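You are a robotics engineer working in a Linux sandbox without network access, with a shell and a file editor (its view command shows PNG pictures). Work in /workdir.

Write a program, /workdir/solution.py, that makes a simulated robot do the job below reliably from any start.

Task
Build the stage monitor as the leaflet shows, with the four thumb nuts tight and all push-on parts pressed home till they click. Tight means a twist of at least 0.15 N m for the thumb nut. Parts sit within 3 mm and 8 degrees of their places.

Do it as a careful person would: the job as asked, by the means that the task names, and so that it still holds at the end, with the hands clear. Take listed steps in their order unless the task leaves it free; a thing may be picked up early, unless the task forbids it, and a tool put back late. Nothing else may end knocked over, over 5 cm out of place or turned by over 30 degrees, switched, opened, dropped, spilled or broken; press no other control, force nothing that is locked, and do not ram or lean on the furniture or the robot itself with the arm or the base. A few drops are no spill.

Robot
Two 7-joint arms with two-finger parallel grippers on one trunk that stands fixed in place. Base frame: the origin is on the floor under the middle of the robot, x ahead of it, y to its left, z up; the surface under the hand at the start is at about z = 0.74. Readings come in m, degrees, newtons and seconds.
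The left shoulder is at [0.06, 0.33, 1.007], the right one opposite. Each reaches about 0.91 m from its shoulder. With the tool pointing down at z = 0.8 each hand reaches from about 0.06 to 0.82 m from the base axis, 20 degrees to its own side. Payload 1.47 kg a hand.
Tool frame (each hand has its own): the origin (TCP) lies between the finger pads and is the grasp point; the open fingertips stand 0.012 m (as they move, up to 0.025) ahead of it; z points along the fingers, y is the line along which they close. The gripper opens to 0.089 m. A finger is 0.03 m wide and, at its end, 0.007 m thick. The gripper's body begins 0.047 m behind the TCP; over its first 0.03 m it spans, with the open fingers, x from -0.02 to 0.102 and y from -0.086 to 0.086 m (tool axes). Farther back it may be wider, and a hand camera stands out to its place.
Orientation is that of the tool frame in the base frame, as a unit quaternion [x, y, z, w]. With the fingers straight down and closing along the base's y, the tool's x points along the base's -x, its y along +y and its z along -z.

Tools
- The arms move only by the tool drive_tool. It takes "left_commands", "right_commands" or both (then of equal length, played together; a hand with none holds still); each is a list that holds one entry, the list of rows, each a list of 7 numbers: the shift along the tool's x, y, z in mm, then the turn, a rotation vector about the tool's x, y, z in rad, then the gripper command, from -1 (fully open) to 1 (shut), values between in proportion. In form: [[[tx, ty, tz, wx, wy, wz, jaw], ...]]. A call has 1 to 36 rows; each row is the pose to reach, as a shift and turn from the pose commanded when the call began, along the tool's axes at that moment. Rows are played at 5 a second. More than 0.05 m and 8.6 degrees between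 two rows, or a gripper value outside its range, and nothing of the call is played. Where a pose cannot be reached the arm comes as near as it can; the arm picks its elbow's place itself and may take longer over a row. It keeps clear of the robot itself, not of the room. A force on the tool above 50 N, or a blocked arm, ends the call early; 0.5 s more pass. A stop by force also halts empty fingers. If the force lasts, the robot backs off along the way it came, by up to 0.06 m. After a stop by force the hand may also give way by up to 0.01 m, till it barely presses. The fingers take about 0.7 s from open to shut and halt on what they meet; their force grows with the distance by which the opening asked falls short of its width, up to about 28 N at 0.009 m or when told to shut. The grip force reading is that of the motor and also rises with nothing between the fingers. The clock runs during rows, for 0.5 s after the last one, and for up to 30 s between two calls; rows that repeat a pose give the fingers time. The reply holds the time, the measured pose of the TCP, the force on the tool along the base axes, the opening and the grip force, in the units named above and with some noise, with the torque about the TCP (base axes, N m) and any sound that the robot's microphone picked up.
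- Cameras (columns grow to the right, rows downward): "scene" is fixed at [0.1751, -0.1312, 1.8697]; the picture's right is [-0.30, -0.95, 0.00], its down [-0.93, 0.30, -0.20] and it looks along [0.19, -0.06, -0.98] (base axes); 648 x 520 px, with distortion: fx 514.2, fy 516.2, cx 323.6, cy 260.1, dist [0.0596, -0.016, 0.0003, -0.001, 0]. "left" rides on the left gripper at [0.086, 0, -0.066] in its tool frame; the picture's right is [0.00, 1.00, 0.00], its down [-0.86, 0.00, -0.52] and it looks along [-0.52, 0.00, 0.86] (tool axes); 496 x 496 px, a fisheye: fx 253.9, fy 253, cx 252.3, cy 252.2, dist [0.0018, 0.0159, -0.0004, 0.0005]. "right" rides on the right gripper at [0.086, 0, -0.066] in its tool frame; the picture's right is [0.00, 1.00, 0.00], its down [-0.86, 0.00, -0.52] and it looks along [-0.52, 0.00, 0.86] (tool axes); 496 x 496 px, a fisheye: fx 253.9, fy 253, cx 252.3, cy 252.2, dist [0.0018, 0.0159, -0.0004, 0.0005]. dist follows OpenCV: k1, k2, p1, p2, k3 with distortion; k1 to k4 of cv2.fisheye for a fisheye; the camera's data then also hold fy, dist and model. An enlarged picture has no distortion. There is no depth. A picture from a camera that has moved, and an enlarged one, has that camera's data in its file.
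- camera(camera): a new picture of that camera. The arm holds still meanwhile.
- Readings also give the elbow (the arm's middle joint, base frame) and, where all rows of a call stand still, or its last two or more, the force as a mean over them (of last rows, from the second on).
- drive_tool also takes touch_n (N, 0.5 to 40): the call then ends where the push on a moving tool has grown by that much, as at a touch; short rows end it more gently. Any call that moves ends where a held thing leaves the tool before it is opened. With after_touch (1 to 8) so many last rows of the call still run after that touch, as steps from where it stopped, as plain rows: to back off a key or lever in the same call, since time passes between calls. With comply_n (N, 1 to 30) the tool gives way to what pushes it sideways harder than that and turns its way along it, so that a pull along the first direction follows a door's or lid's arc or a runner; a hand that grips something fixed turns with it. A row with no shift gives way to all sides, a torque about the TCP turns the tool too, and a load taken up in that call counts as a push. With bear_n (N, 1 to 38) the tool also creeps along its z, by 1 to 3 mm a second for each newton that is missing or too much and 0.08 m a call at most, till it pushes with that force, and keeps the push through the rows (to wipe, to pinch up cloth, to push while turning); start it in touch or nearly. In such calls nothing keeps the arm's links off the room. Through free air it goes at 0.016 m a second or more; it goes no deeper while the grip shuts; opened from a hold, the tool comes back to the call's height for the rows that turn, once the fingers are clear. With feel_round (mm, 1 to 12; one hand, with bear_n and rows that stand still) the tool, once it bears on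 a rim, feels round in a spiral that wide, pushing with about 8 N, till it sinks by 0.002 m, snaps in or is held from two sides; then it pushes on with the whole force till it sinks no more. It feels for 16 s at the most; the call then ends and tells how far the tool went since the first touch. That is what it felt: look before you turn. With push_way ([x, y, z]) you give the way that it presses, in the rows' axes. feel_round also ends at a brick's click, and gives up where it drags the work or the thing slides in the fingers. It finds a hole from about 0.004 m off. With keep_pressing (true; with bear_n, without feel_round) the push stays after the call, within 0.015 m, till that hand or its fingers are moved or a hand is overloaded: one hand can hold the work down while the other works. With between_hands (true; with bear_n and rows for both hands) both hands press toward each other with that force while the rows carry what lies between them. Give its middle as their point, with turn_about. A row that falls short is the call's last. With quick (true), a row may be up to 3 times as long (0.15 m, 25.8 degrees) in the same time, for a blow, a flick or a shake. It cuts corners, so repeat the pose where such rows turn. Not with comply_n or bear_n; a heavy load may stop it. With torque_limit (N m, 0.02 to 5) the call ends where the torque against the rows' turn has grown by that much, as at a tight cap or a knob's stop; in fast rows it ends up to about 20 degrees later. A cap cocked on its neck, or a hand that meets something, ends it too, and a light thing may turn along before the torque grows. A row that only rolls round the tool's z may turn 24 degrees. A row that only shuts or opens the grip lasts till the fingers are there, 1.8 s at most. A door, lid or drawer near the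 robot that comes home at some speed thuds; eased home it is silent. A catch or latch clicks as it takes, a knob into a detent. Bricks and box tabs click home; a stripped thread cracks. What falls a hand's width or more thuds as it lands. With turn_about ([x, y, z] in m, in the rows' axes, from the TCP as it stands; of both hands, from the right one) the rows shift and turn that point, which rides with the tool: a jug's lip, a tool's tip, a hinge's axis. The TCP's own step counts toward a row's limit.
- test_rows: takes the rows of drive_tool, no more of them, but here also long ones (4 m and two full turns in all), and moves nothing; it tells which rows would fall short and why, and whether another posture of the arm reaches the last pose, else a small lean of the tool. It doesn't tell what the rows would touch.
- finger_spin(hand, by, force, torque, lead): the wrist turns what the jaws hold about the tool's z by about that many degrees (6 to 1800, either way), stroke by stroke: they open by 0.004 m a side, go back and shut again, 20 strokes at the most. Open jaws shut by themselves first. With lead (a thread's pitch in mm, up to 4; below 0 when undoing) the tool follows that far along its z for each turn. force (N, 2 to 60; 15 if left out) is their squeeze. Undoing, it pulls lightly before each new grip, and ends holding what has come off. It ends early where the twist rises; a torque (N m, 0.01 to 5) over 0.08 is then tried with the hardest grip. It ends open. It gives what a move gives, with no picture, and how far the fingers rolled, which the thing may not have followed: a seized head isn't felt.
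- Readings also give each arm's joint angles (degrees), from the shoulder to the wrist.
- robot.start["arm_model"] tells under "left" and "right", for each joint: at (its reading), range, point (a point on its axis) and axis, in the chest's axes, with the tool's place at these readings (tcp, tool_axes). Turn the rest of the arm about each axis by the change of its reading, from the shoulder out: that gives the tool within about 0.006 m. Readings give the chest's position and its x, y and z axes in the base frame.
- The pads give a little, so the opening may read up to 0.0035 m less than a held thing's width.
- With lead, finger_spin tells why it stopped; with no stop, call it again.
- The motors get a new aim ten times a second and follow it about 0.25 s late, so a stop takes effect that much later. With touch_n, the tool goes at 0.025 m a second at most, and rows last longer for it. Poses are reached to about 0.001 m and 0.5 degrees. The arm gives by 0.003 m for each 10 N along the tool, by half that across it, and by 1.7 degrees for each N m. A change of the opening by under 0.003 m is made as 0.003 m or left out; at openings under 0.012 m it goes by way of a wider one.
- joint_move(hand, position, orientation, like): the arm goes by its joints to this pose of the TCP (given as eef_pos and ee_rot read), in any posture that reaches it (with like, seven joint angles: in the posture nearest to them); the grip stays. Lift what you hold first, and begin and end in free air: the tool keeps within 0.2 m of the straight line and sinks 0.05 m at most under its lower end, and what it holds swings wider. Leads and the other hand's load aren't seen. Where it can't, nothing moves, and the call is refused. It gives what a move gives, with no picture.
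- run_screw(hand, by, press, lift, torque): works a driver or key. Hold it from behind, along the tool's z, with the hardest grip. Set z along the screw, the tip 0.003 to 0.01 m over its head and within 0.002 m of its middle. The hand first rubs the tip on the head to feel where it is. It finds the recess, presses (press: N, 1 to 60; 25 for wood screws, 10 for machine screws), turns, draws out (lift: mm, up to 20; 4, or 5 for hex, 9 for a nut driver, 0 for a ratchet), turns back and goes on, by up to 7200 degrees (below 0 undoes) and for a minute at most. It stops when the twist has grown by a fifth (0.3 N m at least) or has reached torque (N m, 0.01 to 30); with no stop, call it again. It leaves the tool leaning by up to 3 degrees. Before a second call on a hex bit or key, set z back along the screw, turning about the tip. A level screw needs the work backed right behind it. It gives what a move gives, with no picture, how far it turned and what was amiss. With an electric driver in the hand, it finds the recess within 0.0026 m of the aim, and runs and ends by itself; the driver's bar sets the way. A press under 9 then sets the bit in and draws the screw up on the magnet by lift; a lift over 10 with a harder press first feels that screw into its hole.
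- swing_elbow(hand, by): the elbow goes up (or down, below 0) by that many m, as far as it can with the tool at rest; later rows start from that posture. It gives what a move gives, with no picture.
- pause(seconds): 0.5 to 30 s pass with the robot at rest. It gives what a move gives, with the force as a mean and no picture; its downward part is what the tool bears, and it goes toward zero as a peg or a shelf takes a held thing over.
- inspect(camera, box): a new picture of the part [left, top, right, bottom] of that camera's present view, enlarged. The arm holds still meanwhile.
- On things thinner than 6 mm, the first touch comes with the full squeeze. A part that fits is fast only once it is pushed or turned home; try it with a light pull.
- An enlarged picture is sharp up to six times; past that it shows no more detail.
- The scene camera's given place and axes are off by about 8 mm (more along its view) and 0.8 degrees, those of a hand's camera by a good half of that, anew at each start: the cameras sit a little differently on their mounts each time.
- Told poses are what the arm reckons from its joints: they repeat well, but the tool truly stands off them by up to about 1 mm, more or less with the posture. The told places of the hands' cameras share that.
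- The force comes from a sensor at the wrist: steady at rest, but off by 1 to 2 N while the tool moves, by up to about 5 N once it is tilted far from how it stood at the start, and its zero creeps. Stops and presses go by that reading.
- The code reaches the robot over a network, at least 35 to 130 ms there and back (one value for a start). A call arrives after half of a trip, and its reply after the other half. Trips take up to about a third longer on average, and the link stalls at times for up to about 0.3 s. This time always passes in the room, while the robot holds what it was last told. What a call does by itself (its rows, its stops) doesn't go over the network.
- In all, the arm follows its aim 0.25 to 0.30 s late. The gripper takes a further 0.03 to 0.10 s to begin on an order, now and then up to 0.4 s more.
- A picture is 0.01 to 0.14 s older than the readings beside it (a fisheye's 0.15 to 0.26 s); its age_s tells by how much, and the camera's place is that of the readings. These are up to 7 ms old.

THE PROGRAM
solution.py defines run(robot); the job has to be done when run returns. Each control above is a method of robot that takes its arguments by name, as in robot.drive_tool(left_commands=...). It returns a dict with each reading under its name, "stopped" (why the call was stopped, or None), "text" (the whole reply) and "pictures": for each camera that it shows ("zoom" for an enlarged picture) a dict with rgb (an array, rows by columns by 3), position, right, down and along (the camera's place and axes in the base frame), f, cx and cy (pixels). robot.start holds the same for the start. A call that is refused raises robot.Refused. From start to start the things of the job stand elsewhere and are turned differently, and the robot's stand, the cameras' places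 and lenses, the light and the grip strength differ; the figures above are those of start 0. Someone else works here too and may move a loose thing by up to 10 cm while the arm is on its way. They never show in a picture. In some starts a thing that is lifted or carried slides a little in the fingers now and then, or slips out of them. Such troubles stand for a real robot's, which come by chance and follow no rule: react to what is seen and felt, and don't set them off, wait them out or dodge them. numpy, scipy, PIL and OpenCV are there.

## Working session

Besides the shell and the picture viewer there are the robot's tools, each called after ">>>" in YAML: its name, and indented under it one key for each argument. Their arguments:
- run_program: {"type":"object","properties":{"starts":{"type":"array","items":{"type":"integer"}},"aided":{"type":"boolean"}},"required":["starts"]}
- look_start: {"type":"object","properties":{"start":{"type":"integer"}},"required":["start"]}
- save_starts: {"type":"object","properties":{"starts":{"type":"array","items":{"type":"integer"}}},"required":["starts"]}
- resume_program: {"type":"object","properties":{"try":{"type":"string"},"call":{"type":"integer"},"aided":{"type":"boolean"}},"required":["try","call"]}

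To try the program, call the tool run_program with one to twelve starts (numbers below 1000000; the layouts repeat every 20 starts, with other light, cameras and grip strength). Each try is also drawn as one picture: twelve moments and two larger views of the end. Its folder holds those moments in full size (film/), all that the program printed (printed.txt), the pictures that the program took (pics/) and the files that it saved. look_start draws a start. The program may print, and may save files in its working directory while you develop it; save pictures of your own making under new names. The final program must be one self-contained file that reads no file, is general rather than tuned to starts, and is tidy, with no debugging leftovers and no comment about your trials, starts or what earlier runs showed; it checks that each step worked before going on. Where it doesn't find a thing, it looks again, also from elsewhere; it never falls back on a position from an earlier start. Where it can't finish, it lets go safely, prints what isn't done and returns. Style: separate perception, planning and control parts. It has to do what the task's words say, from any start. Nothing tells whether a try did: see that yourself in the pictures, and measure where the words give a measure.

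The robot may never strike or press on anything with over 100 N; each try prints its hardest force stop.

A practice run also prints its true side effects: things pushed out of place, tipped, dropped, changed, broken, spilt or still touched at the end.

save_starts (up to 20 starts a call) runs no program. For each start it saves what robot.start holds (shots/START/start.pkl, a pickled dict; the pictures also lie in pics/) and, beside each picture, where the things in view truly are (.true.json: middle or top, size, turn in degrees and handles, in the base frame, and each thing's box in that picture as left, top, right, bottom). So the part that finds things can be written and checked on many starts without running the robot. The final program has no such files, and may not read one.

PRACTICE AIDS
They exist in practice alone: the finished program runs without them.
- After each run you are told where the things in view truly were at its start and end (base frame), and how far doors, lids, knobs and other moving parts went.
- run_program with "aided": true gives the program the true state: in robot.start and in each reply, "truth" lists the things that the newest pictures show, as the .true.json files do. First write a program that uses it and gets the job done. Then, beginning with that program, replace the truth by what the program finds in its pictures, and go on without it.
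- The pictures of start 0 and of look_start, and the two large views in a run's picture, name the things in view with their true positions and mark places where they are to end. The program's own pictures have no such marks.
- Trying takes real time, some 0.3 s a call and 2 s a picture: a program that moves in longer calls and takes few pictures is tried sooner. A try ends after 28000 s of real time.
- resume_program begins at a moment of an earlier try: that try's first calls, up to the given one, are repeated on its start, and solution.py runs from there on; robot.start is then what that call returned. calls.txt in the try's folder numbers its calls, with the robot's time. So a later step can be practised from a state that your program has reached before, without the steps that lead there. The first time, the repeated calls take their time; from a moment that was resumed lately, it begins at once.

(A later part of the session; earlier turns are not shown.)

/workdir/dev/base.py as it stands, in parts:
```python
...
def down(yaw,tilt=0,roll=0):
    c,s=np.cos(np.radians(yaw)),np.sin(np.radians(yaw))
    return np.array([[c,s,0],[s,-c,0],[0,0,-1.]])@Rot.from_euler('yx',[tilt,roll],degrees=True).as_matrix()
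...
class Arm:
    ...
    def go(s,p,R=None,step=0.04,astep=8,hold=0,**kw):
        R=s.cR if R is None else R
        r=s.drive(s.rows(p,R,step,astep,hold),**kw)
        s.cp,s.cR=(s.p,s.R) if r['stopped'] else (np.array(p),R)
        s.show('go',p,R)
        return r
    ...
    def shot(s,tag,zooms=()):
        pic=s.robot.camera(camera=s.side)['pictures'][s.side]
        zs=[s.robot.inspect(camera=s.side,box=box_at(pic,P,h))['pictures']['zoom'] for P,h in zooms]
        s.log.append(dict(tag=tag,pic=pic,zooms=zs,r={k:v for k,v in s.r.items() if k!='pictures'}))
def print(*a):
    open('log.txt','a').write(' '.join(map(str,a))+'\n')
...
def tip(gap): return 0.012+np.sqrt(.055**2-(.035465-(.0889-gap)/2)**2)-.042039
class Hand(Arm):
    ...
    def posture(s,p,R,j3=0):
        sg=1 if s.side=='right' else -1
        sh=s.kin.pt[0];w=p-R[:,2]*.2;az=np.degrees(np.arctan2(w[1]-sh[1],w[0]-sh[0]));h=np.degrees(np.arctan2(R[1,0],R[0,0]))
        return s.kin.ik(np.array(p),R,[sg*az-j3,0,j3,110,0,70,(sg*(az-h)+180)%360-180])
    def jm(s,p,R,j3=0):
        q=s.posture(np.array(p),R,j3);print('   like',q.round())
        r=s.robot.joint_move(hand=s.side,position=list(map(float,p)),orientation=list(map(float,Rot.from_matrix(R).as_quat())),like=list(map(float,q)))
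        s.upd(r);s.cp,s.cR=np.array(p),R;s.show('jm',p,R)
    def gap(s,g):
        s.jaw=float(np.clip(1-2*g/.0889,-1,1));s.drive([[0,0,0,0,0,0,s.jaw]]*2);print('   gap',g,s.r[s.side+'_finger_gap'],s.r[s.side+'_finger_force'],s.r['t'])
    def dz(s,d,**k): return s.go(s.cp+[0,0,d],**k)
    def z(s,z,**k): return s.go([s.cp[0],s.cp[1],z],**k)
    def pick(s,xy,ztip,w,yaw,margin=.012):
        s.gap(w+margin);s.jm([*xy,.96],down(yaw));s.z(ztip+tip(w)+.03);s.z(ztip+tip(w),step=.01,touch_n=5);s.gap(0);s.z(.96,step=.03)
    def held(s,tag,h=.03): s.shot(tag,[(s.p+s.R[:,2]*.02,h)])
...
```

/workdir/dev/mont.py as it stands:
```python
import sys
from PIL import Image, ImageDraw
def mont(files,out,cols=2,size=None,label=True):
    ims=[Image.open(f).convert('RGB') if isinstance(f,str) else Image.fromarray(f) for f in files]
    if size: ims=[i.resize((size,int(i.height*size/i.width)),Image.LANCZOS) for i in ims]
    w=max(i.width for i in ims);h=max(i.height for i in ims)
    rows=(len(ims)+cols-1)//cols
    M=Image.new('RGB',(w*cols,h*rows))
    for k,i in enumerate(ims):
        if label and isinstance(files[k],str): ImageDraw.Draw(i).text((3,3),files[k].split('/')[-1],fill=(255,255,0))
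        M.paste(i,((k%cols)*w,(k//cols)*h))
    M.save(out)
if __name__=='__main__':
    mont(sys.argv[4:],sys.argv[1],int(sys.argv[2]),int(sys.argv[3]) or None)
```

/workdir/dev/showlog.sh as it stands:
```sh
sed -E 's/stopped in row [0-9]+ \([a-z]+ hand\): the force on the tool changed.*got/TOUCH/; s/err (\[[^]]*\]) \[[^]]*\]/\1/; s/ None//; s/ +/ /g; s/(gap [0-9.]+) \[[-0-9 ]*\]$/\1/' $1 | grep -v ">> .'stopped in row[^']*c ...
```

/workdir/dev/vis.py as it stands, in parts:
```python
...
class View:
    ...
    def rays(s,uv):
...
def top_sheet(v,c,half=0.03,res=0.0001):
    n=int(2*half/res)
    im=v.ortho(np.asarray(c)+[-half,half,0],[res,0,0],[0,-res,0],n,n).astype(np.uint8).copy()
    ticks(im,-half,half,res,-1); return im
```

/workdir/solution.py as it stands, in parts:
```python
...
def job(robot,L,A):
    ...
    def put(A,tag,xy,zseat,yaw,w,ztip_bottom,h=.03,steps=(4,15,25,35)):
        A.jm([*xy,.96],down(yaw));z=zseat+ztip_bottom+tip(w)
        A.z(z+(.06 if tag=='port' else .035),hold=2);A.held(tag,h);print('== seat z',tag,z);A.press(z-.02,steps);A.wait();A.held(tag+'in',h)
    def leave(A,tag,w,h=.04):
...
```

View /tmp/a.png

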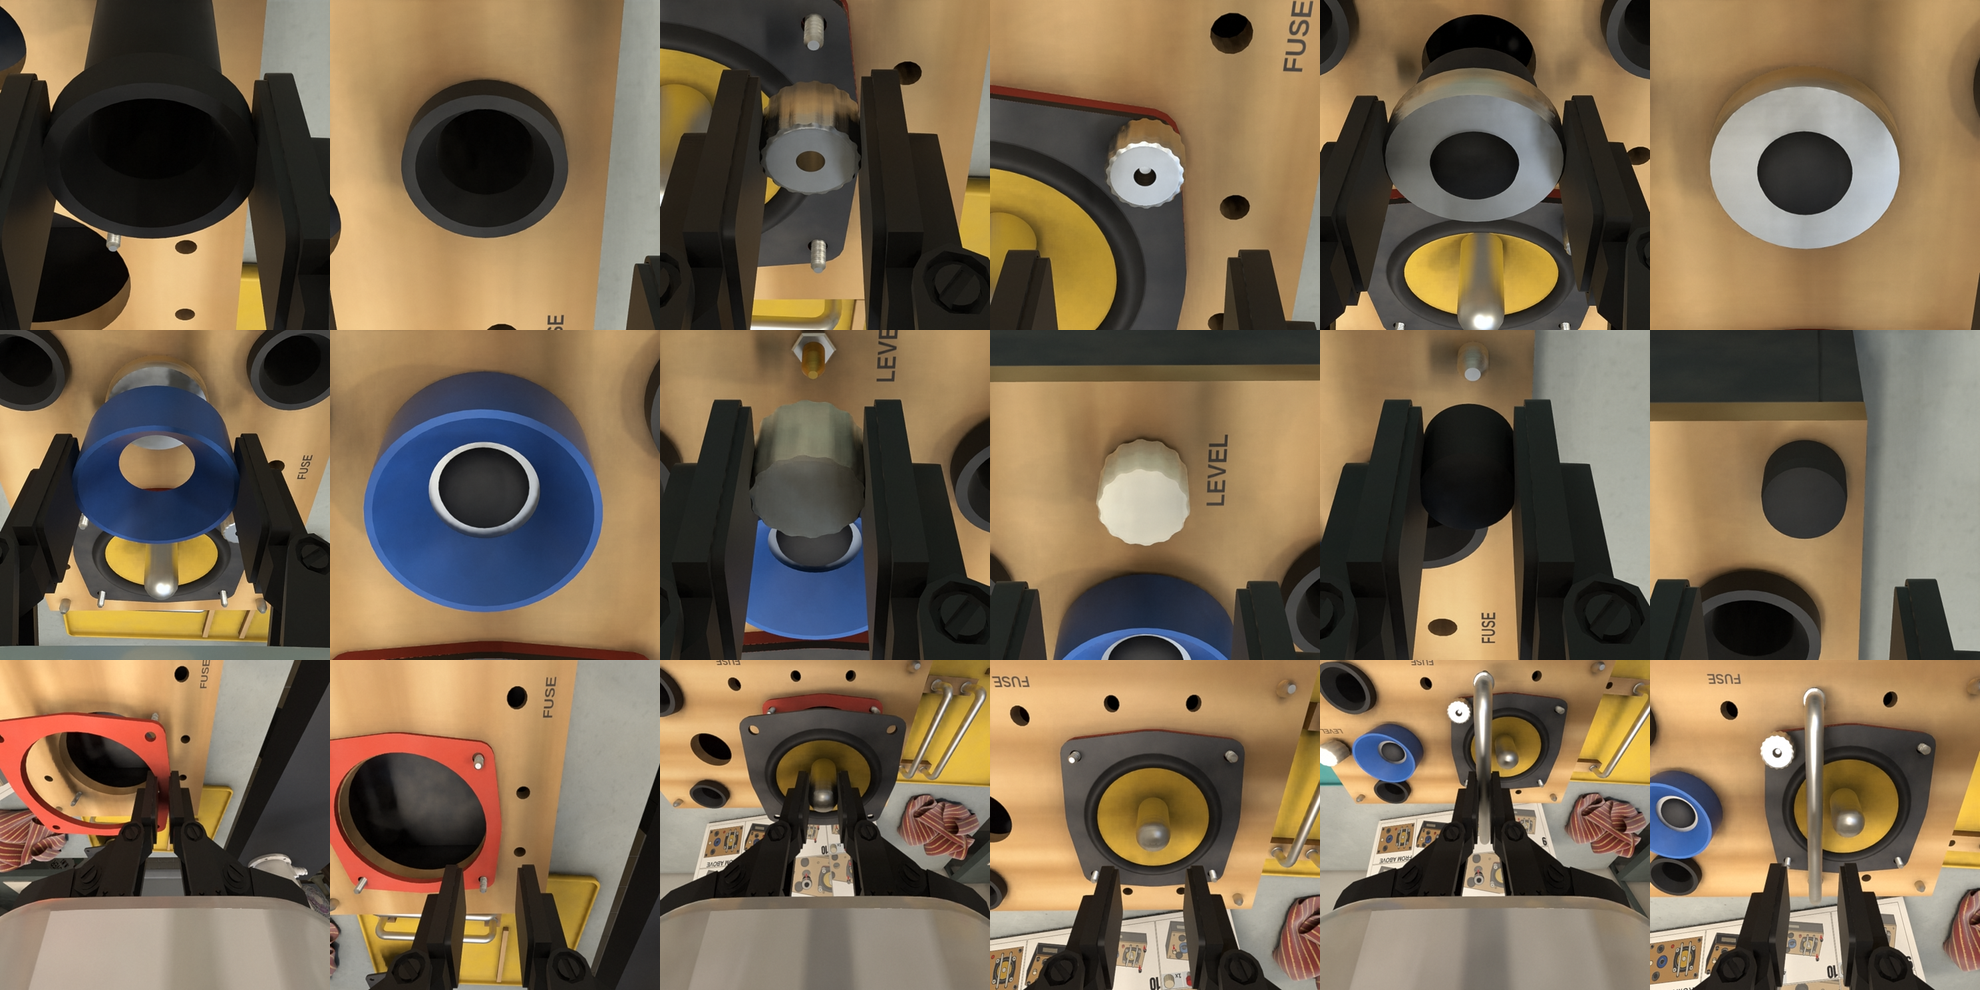

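```bash
cd /workdir; python3 - <<'EOF'
import pickle,sys,numpy as np
sys.path.insert(0,'dev')
from mont import mont
from vis import *
A,L=pickle.load(open('runs/006_start12/log.pkl','rb'))
m=np.r_[np.array([3.86,1.0,-3.9])*1e-3,np.radians([-.11,-.22,.13])]
def tri(obs):
    M=np.zeros((3,3));b=np.zeros(3)
    for i,uv in obs:
        v=View(A[i]['zooms'][0],m);d=v.rays(np.array(uv)*2976/2352%496);Q=np.eye(3)-np.outer(d,d);M+=Q;b+=Q@v.p
    return np.linalg.solve(M,b)
a=tri([(20,(949,1363)),(21,(1341,1383))]);b=tri([(20,(1098,1327)),(21,(1488,1345))]);print(a,b,np.linalg.norm(a-b))
v=View(A[20]['zooms'][0],m)
cv2.imwrite('/tmp/a.png',top_sheet(v,(a+b)/2,.025)[...,::-1])
EOF
```

```text
[ 0.41715901 -0.6382004   0.75743983] [ 0.38990526 -0.6215331   0.75397324] 0.0321338358573712
```

View /tmp/a.png

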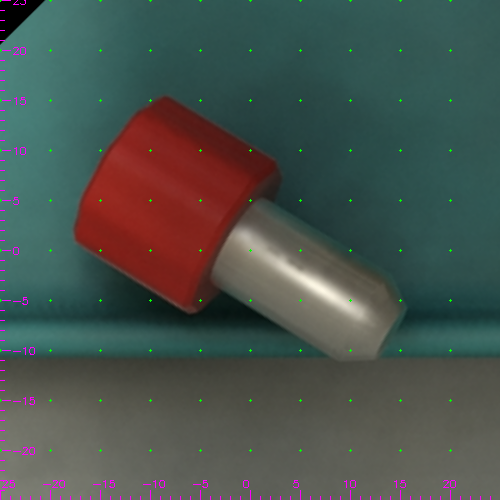

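```bash
cd /workdir; cat >> dev/base.py <<'EOF'
class Timed:
    def __init__(s,r): s._r=r;s.start=r.start;s.Refused=r.Refused;s.t=0;s.n=0
    def __getattr__(s,k):
        def f(**kw):
            t=time.time();r=getattr(s._r,k)(**kw);s.n+=1
            open('wall.txt','a').write('%d %s %.1f sim %.1f %s\n'%(s.n,k,time.time()-t,r.get('t',s.t)-s.t,[a for a in kw if 'commands' not in a] if k=='drive_tool' else ''));s.t=r.get('t',s.t)
            return r
        return f
def best(A,p,R):
    o=[]
    for j3 in range(-60,61,15):
        q=A.posture(np.array(p),R,j3)
        if q is not None:
            m=np.minimum(q-A.kin.rng[:,0],A.kin.rng[:,1]-q).min();o.append((min(m,20)-abs(j3)*.05,j3))
    return max(o)[1]
EOF
cat dev/base.py > solution.py; cat >> solution.py <<'EOF'
def run(robot):
    robot=Timed(robot)
    L=Hand(robot,'left');A=Hand(robot,'right')
    try: job(robot,L,A)
    finally: pickle.dump((A.log,L.log),open('log.pkl','wb'))
def job(robot,L,A):
    c=np.array([0.4408,-0.2049]);C=lambda x,y:c+np.array([x,y])*1e-3
    L.jm([0.35,0.2,1.02],down(-180))
    def put(A,tag,xy,zseat,yaw,w,ztip_bottom,h=.03,steps=(5,15,22,30,38)):
        A.jm([*xy,.96],down(yaw));z=zseat+ztip_bottom+tip(w)
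        A.z(z+(.055 if tag=='port' else .025));print('== seat z',tag,z);A.z(z-.01,step=.005,touch_n=steps[0]);press(A,steps[1:])
    def press(A,steps):
        for f in steps: print('F',f);A.dz(-.02,step=.002,touch_n=f)
    def leave(A,tag,w,h=.04):
        A.gap(w+.012);A.z(.96)
    A.pick([.5376,-.6005],.793,.042,-90);put(A,'port',C(62,-82),.84-.047,-90,.042,.048);leave(A,'port',.042)
    A.pick([.5376,-.5255],.793,.042,-90);put(A,'port',C(-62,-82),.84-.047,-90,.042,.048,steps=(5,))
    A.gap(.054);A.dz(.015);A.gap(.03);press(A,(5,38,38));A.z(.96)
    A.pick([.5375,-.4454],.7635,.05,-180);put(A,'tweeter',C(0,-60),.84-.017,-90,.05,.0185,.04);leave(A,'tweeter',.05)
    A.pick([.4554,-.4456],.755,.058,-180);put(A,'horn',C(0,-60),.84,-90,.058,.01,.05);leave(A,'horn',.058)
    tipp=np.array([0.41716,-0.6382,0.75744]);top=np.array([0.3899,-0.62153,0.75397]);a=(tipp-top)/np.linalg.norm(tipp-top);cap=top+a*.007
    R=down(np.degrees(np.arctan2(-a[1],-a[0])),-25);g=np.array([0,0,tip(.018)-.002]);p=cap-R@g
    A.gap(.028);A.jm(p+[0,0,.15],R,best(A,p,R));A.go(p+[0,0,.02]);A.go(p,step=.005,touch_n=5);A.gap(0);A.dz(.2);A.held('fuse')
    at=R.T@a;ang=np.degrees(np.arccos(at[2]));print('ang',ang,at)
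    R2=down(90,ang);print(R2@at)
    p2=np.r_[C(-66,-14),.84+.025]-R2@g
    A.jm(p2+[0,0,.1],R2,best(A,p2,R2));A.go(p2+[0,0,.01],hold=2);A.held('fuse2',.05);robot.camera(camera='scene');print('== seat')
    A.go(p2-[0,0,.02],step=.002,touch_n=4);A.held('fuse3',.05);A.gap(.028);A.go(A.cp-R2[:,2]*.03+[0,0,.02]);A.dz(.1)
    A.gap(0);A.jm([*C(-66,-14),.96],down(-90));A.shot('fusein',[(np.r_[C(-66,-14),.85],.03)]);A.z(.9);print('== seat');A.z(.87,step=.004,touch_n=5);press(A,(15,22,30,38));A.z(.96)
    A.pick([.4154,-.5225],.750,.023,-90);put(A,'knob',C(0,-124),.842,-90,.023,.005);leave(A,'knob',.023)
    A.pick([.3106,-.5424],.748,.022,-90);put(A,'bumper',C(-79,-134),.84,-90,.022,.003);leave(A,'bumper',.022)
    A.jm([.4,-.55,1.0],down(-90))
    L.pick([.458,.005],.781,.011,-184);put(L,'bar',C(0,39),.84,-180,.011,.024,.08);leave(L,'bar',.011,.09)
EOF
```

```text
(no output)
```

>>> run_program:
  starts: [12]

```text
start 12: the program ran to its end; ended at 247 s after 138 calls; force stops 2, the hardest at 50 N; side effects: none; picture: runs/009_start12/film.png
truly, at the start (base frame, m): woofer gasket middle [0.347, 0.154, 0.755], turned -94.0 degrees; yellow-cone woofer middle [0.509, 0.172, 0.782], turned -173.0 degrees; dome tweeter middle [0.537, -0.445, 0.763], turned -90.0 degrees; port tube middle [0.537, -0.525, 0.774], turned -90.0 degrees; port tube middle [0.537, -0.6, 0.774], turned -90.0 degrees; thumb nut middle [0.329, -0.67, 0.746], turned -136.0 degrees; thumb nut middle [0.475, -0.545, 0.751], turned -83.0 degrees; thumb nut middle [0.282, -0.506, 0.751], turned 14.0 degrees; thumb nut middle [0.371, -0.571, 0.751], turned -38.0 degrees; tweeter horn middle [0.455, -0.445, 0.757], turned -90.0 degrees; guard bar middle [0.461, 0.047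, 0.771], turned -94.0 degrees; guard bar middle [0.458, 0.005, 0.771], turned -94.0 degrees; rubber bumper middle [0.31, -0.43, 0.753], turned -90.0 degrees; rubber bumper middle [0.322, -0.469, 0.753], turned 135.0 degrees; rubber bumper middle [0.31, -0.542, 0.753], turned -90.0 degrees; rubber bumper middle [0.386, -0.485, 0.753], turned -179.0 degrees
truly, at the end (base frame, m): woofer gasket middle [0.347, 0.154, 0.755], turned -94.0 degrees; yellow-cone woofer middle [0.509, 0.172, 0.782], turned -173.0 degrees; dome tweeter middle [0.44, -0.265, 0.838], turned -1.0 degrees; port tube middle [0.51, -0.55, 0.764], turned 174.0 degrees; port tube middle [0.502, -0.287, 0.821], turned -83.0 degrees; thumb nut middle [0.329, -0.67, 0.746], turned -136.0 degrees; thumb nut middle [0.475, -0.545, 0.751], turned -83.0 degrees; thumb nut middle [0.282, -0.506, 0.751], turned 14.0 degrees; thumb nut middle [0.371, -0.571, 0.751], turned -38.0 degrees; tweeter horn middle [0.44, -0.265, 0.852], turned -1.0 degrees; guard bar middle [0.461, 0.047, 0.771], turned -94.0 degrees; guard bar middle [0.439, -0.166, 0.852], turned -89.0 degrees; rubber bumper middle [0.31, -0.43, 0.753], turned -90.0 degrees; rubber bumper middle [0.322, -0.469, 0.753], turned 135.0 degrees; rubber bumper middle [0.362, -0.34, 0.849], turned -90.0 degrees; rubber bumper middle [0.386, -0.485, 0.753], turned -179.0 degrees
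```

```bash
cd /workdir; sh dev/showlog.sh runs/009_start12/log.txt 420 | awk '/== seat/{p=1} / jm /{p=0} p||/>>/||/^ gap 0 /||/^ang/' | grep -v '^ >> ."TOUCH".$' | sed -E 's/^(.) go \[ *[-0-9.]+ +[-0-9.]+ +([0-9.]+) *\]/\2/' | tr '\n' '|' | sed 's/|F /\nF /g; s/|==/\n==/g'; awk '{k=$2 " " $6; w[k]+=$3; s[k]+=$5; n[k]++} END{for(k in w) print k,n[k],w[k],s[k]}' runs/009_start12/wall.txt
```

```text
 gap 0 0.0421 27.5 10.7
== seat z port 0.8646325918806215|0.8546 [ 0.6 -0.1 9.7] TOUCH 19.8 F [0.2, -0.4, 0.4] gap 0.0417
F 15|0.8443 [ 0.1 0.1 20. ] TOUCH 21.4 F [0.2, -0.2, -0.6] gap 0.0417
F 22|0.8443 [ 0. 0. 20.1] TOUCH 23.2 F [0.3, -0.2, 0.3] gap 0.0417
F 30|0.8444 [ 0.3 0.1 19.9] TOUCH 25.4 F [0.1, -0.1, 0.5] gap 0.0417
F 38| >> ['stops so far: 1, the hardest at 50 N', 'stopped in row 10 (right hand): the force on the tool passed its limit at 50 N (the readings are from after the stop); the commanded pose is now the measured one']|0.8443 [ 0. -0.1 20.2] stopped in row 10 (right hand): the force on the tool passed its limit at 50 N (the readings are from after the stop); the commanded pose is now the measured one 27.8 F [0.5, -0.2, 0.3] gap 0.0417| >> ['stops so far: 1, the hardest at 50 N']| gap 0.054000000000000006 0.0542 0.1 29.0| >> ['stops so far: 1, the hardest at 50 N']|0.96 [ 0.6 -0.2 -0.1] 30.2 F [0.0, -0.4, -0.8] gap 0.0542| >> ['stops so far: 1, the hardest at 50 N']| gap 0.054000000000000006 0.0542 0.0 31.2| >> ['stops so far: 1, the hardest at 50 N']| >> ['stops so far: 1, the hardest at 50 N']| >> ['stops so far: 1, the hardest at 50 N']| >> ['stops so far: 1, the hardest at 50 N']| gap 0 0.0 22.1 38.6| >> ['stops so far: 1, the hardest at 50 N']| >> ['stops so far: 1, the hardest at 50 N']| >> ['stops so far: 1, the hardest at 50 N']
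== seat z port 0.8646325918806215| >> ['stops so far: 2, the hardest at 50 N', 'stopped in row 14 (right hand): the force on the tool passed its limit at 50 N (the readings are from after the stop); the commanded pose is now the measured one']|0.8546 [ 0.1 -0.3 8.2] stopped in row 14 (right hand): the force on the tool passed its limit at 50 N (the readings are from after the stop); the commanded pose is now the measured one 46.3 F [-0.1, 0.1, 3.9] gap 0.0| >> ['stops so far: 2, the hardest at 50 N']| gap 0.054 0.0538 0.1 47.8| >> ['stops so far: 2, the hardest at 50 N']|0.8778 [0. 0.2 0. ] 48.6 F [0.4, -0.2, 0.0] gap 0.0538| >> ['stops so far: 2, the hardest at 50 N']| gap 0.03 0.03 0.1 50.0
F 5| >> ['stops so far: 2, the hardest at 50 N', "TOUCH"]|0.8578 [0.7 0.2 7.5] TOUCH 52.5 F [0.0, -0.2, 0.7] gap 0.03
F 38| >> ['stops so far: 2, the hardest at 50 N', "TOUCH"]|0.8453 [ 2.6 0.1 20.1] TOUCH 55.3 F [0.4, -0.4, 0.4] gap 0.03
F 38| >> ['stops so far: 2, the hardest at 50 N', "TOUCH"]|0.8454 [ 5.3 -0.1 20. ] TOUCH 58.2 F [-0.4, -0.9, 3.4] gap 0.0304| >> ['stops so far: 2, the hardest at 50 N']|0.96 [-0.1 -0.3 0. ] 59.4 F [0.4, -0.2, -0.3] gap 0.03| >> ['stops so far: 2, the hardest at 50 N']| gap 0.062 0.062 0.1 60.9| >> ['stops so far: 2, the hardest at 50 N']| >> ['stops so far: 2, the hardest at 50 N']| >> ['stops so far: 2, the hardest at 50 N']| >> ['stops so far: 2, the hardest at 50 N']| gap 0 0.0499 28.2 70.3| >> ['stops so far: 2, the hardest at 50 N']| >> ['stops so far: 2, the hardest at 50 N']| >> ['stops so far: 2, the hardest at 50 N']
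== seat z tweeter 0.8640777252401742| >> ['stops so far: 2, the hardest at 50 N', "TOUCH"]|0.8541 [ 0.4 -0.2 9.2] TOUCH 77.5 F [0.7, -0.4, 0.0] gap 0.0499
F 15| >> ['stops so far: 2, the hardest at 50 N', "TOUCH"]|0.8433 [ 0.3 0.1 20. ] TOUCH 79.1 F [-0.6, -0.5, 0.7] gap 0.0499
F 22| >> ['stops so far: 2, the hardest at 50 N', "TOUCH"]|0.8433 [ 0. 0. 20.] TOUCH 81.1 F [-1.1, -0.8, 1.0] gap 0.0499
F 30| >> ['stops so far: 2, the hardest at 50 N', "TOUCH"]|0.8433 [ 0.2 0.1 20. ] TOUCH 83.3 F [0.8, 0.0, -0.1] gap 0.0499
F 38| >> ['stops so far: 2, the hardest at 50 N', "TOUCH"]|0.8433 [ 0.1 -0.3 20. ] TOUCH 85.9 F [-2.6, -0.5, 8.7] gap 0.0499| >> ['stops so far: 2, the hardest at 50 N']| gap 0.062 0.062 0.0 87.1| >> ['stops so far: 2, the hardest at 50 N']|0.96 [-0.2 -0.2 -0.5] 88.3 F [0.6, -0.1, -0.1] gap 0.062| >> ['stops so far: 2, the hardest at 50 N']| gap 0.07 0.0698 0.1 89.5| >> ['stops so far: 2, the hardest at 50 N']| >> ['stops so far: 2, the hardest at 50 N']| >> ['stops so far: 2, the hardest at 50 N']| >> ['stops so far: 2, the hardest at 50 N']| gap 0 0.0581 28.0 96.7| >> ['stops so far: 2, the hardest at 50 N']| >> ['stops so far: 2, the hardest at 50 N']| >> ['stops so far: 2, the hardest at 50 N']
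== seat z horn 0.8711898958987015| >> ['stops so far: 2, the hardest at 50 N', "TOUCH"]|0.8612 [ 0.9 -0.1 11.5] TOUCH 104.2 F [0.4, -0.6, 0.7] gap 0.0581
F 15| >> ['stops so far: 2, the hardest at 50 N', "TOUCH"]|0.8527 [-0.1 0. 19.9] TOUCH 106.1 F [1.0, -0.5, 0.8] gap 0.0581
F 22| >> ['stops so far: 2, the hardest at 50 N', "TOUCH"]|0.8526 [ 0. -0.1 20. ] TOUCH 108.2 F [0.3, -0.6, 1.3] gap 0.0581
F 30| >> ['heard: snap', 'stops so far: 2, the hardest at 50 N', "TOUCH"]|0.8526 [ 0.3 0.2 18.6] TOUCH 110.8 F [0.4, -0.7, 1.0] gap 0.0581
F 38| >> ['stops so far: 2, the hardest at 50 N', "TOUCH"]|0.8512 [-0.4 -0.2 19.8] TOUCH 113.6 F [-1.3, -1.5, 1.2] gap 0.0581| >> ['stops so far: 2, the hardest at 50 N']| gap 0.07 0.0698 0.0 114.8| >> ['stops so far: 2, the hardest at 50 N']|0.96 [-1.1 0.1 0. ] 116.3 F [0.5, -0.6, -0.4] gap 0.0698| >> ['stops so far: 2, the hardest at 50 N']| gap 0.028 0.0285 0.1 117.7| >> ['stops so far: 2, the hardest at 50 N']| >> ['stops so far: 2, the hardest at 50 N']| >> ['stops so far: 2, the hardest at 50 N', "TOUCH"]| >> ['stops so far: 2, the hardest at 50 N']| gap 0 0.0 20.5 124.1| >> ['stops so far: 2, the hardest at 50 N']|ang 71.19785469564984 [-9.46637193e-01 -2.52234798e-16 3.22301140e-01]| >> ['stops so far: 2, the hardest at 50 N']| >> ['stops so far: 2, the hardest at 50 N']
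== seat| >> ['stops so far: 2, the hardest at 50 N', "TOUCH"]|0.8524 [ 0. -0.1 21.4] TOUCH 137.0 F [-0.7, -0.3, -0.5] gap 0.0| >> ['stops so far: 2, the hardest at 50 N']| gap 0.028 0.0281 0.1 138.6| >> ['stops so far: 2, the hardest at 50 N']|0.9035 [-0.3 -0.5 -0.3] 139.7 F [-0.1, -0.5, -0.5] gap 0.0281| >> ['stops so far: 2, the hardest at 50 N']|1.0035 [-0.4 -0.3 0.4] 140.9 F [-0.2, -0.2, -0.4] gap 0.0281| >> ['stops so far: 2, the hardest at 50 N']| gap 0 0.0 22.9 142.1| >> ['stops so far: 2, the hardest at 50 N']| >> ['stops so far: 2, the hardest at 50 N']
== seat| >> ['stops so far: 2, the hardest at 50 N']|0.87 [-0.2 0.3 -0.3] 151.2 F [0.4, -0.6, 0.1] gap 0.0
F 15| >> ['stops so far: 2, the hardest at 50 N', "TOUCH"]|0.85 [ 0.1 0.3 14.7] TOUCH 153.4 F [0.1, -0.6, 0.9] gap 0.0
F 22| >> ['stops so far: 2, the hardest at 50 N', "TOUCH"]|0.8447 [ 0.3 0.2 20. ] TOUCH 155.2 F [0.4, -0.2, 0.5] gap 0.0
F 30| >> ['stops so far: 2, the hardest at 50 N', "TOUCH"]|0.8447 [ 0.1 -0.1 20.1] TOUCH 157.7 F [0.1, -0.7, 0.8] gap 0.0
F 38| >> ['stops so far: 2, the hardest at 50 N', "TOUCH"]|0.8448 [ 0.2 0.2 20. ] TOUCH 160.3 F [-0.1, -0.3, 0.7] gap 0.0| >> ['stops so far: 2, the hardest at 50 N']|0.96 [-1. -0.5 -0.9] 161.5 F [0.4, -0.4, -0.3] gap 0.0| >> ['stops so far: 2, the hardest at 50 N']| gap 0.035 0.0347 0.0 162.9| >> ['stops so far: 2, the hardest at 50 N']| >> ['stops so far: 2, the hardest at 50 N']| >> ['stops so far: 2, the hardest at 50 N']| >> ['stops so far: 2, the hardest at 50 N']| gap 0 0.0226 27.9 171.1| >> ['stops so far: 2, the hardest at 50 N']| >> ['stops so far: 2, the hardest at 50 N']| >> ['stops so far: 2, the hardest at 50 N']
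== seat z knob 0.8719034678641212| >> ['stops so far: 2, the hardest at 50 N', "TOUCH"]|0.8619 [ 0.9 -0.4 14.1] TOUCH 177.6 F [1.0, -0.7, -0.4] gap 0.0226
F 15| >> ['stops so far: 2, the hardest at 50 N', "TOUCH"]|0.856 [ 0. 0.1 17.7] TOUCH 179.7 F [0.5, -0.7, 1.0] gap 0.0226
F 22| >> ['heard: snap', 'stops so far: 2, the hardest at 50 N', "TOUCH"]|0.8537 [ 0.2 -0.1 18.6] TOUCH 181.8 F [0.3, -1.2, -1.4] gap 0.0226
F 30| >> ['stops so far: 2, the hardest at 50 N', "TOUCH"]|0.8523 [-0.1 0. 19.7] TOUCH 184.3 F [0.0, -1.1, 0.3] gap 0.0226
F 38| >> ['stops so far: 2, the hardest at 50 N']|0.852 [-0.1 0.2 13.6] 187.2 F [-11.3, -1.2, 28.6] gap 0.0226| >> ['stops so far: 2, the hardest at 50 N']| gap 0.035 0.0351 0.2 188.9| >> ['stops so far: 2, the hardest at 50 N']|0.96 [-0.5 0.7 -0.4] 190.8 F [0.2, -0.9, -0.1] gap 0.0351| >> ['stops so far: 2, the hardest at 50 N']| gap 0.034 0.0351 0.1 191.9| >> ['stops so far: 2, the hardest at 50 N']| >> ['stops so far: 2, the hardest at 50 N']| >> ['stops so far: 2, the hardest at 50 N']| >> ['stops so far: 2, the hardest at 50 N']| gap 0 0.0187 27.8 198.1| >> ['stops so far: 2, the hardest at 50 N']| >> ['stops so far: 2, the hardest at 50 N']| >> ['stops so far: 2, the hardest at 50 N']
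== seat z bumper 0.8679240764695718| >> ['stops so far: 2, the hardest at 50 N', "TOUCH"]|0.8579 [ 0.8 -0.6 14.6] TOUCH 204.9 F [-0.1, -0.8, 0.2] gap 0.0207
F 15| >> ['stops so far: 2, the hardest at 50 N', "TOUCH"]|0.8525 [-0.1 0.2 16. ] TOUCH 206.9 F [-0.6, -1.2, 1.4] gap 0.0207
F 22| >> ['stops so far: 2, the hardest at 50 N', "TOUCH"]|0.8485 [ 0.1 -0.1 20. ] TOUCH 208.8 F [-0.3, -1.1, 1.8] gap 0.0207
F 30| >> ['stops so far: 2, the hardest at 50 N', "TOUCH"]|0.8485 [ 0.3 0. 17.6] TOUCH 211.3 F [-0.1, -0.7, 1.2] gap 0.0207
F 38| >> ['stops so far: 2, the hardest at 50 N', "TOUCH"]|0.8461 [ 0. -0.1 19.9] TOUCH 213.9 F [-0.4, -1.1, 1.8] gap 0.0207| >> ['stops so far: 2, the hardest at 50 N']| gap 0.034 0.0343 0.0 215.1| >> ['stops so far: 2, the hardest at 50 N']|0.96 [-0.7 -0.1 -0.8] 216.5 F [0.1, -1.0, -0.3] gap 0.0343| >> ['stops so far: 2, the hardest at 50 N']| >> ['stops so far: 2, the hardest at 50 N']| >> ['stops so far: 2, the hardest at 50 N']| >> ['stops so far: 2, the hardest at 50 N']| >> ['stops so far: 2, the hardest at 50 N']| >> ['stops so far: 2, the hardest at 50 N']| gap 0 0.0094 27.9 226.4| >> ['stops so far: 2, the hardest at 50 N']| >> ['stops so far: 2, the hardest at 50 N']| >> ['stops so far: 2, the hardest at 50 N']
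== seat z bar 0.888850477816791| >> ['stops so far: 2, the hardest at 50 N', "TOUCH"]|0.8789 [ 0. -0.3 18.2] TOUCH 232.9 F [0.0, 0.0, -0.2] gap 0.0094
F 15| >> ['stops so far: 2, the hardest at 50 N', "TOUCH"]|0.8771 [-0.9 -0.2 18. ] TOUCH 235.1 F [-2.0, 0.2, 0.1] gap 0.0094
F 22| >> ['stops so far: 2, the hardest at 50 N']|0.8751 [ 0. -0.2 12.1] 237.9 F [-7.1, 5.9, 16.2] gap 0.0094
F 30| >> ['heard: snap', 'stops so far: 2, the hardest at 50 N']|0.8551 [ 2.8 0.3 22.9] 240.8 F [-9.8, 14.1, 31.1] gap 0.0094
F 38| >> ['stops so far: 2, the hardest at 50 N']|0.8351 [ 5.7 -0.4 10.7] 243.6 F [1.6, 2.5, 11.1] gap 0.0059| >> ['stops so far: 2, the hardest at 50 N']| gap 0.023 0.0222 0.0 245.2| >> ['stops so far: 2, the hardest at 50 N']|0.96 [0.4 0.5 0.8] 246.8 F [-0.2, 0.0, 0.3] gap 0.0226|drive_tool ['touch_n'] 48 150 108.1
drive_tool [] 62 93.4 91.7
joint_move  19 38.1 47
inspect  4 2.5 0
camera  5 4 0
```

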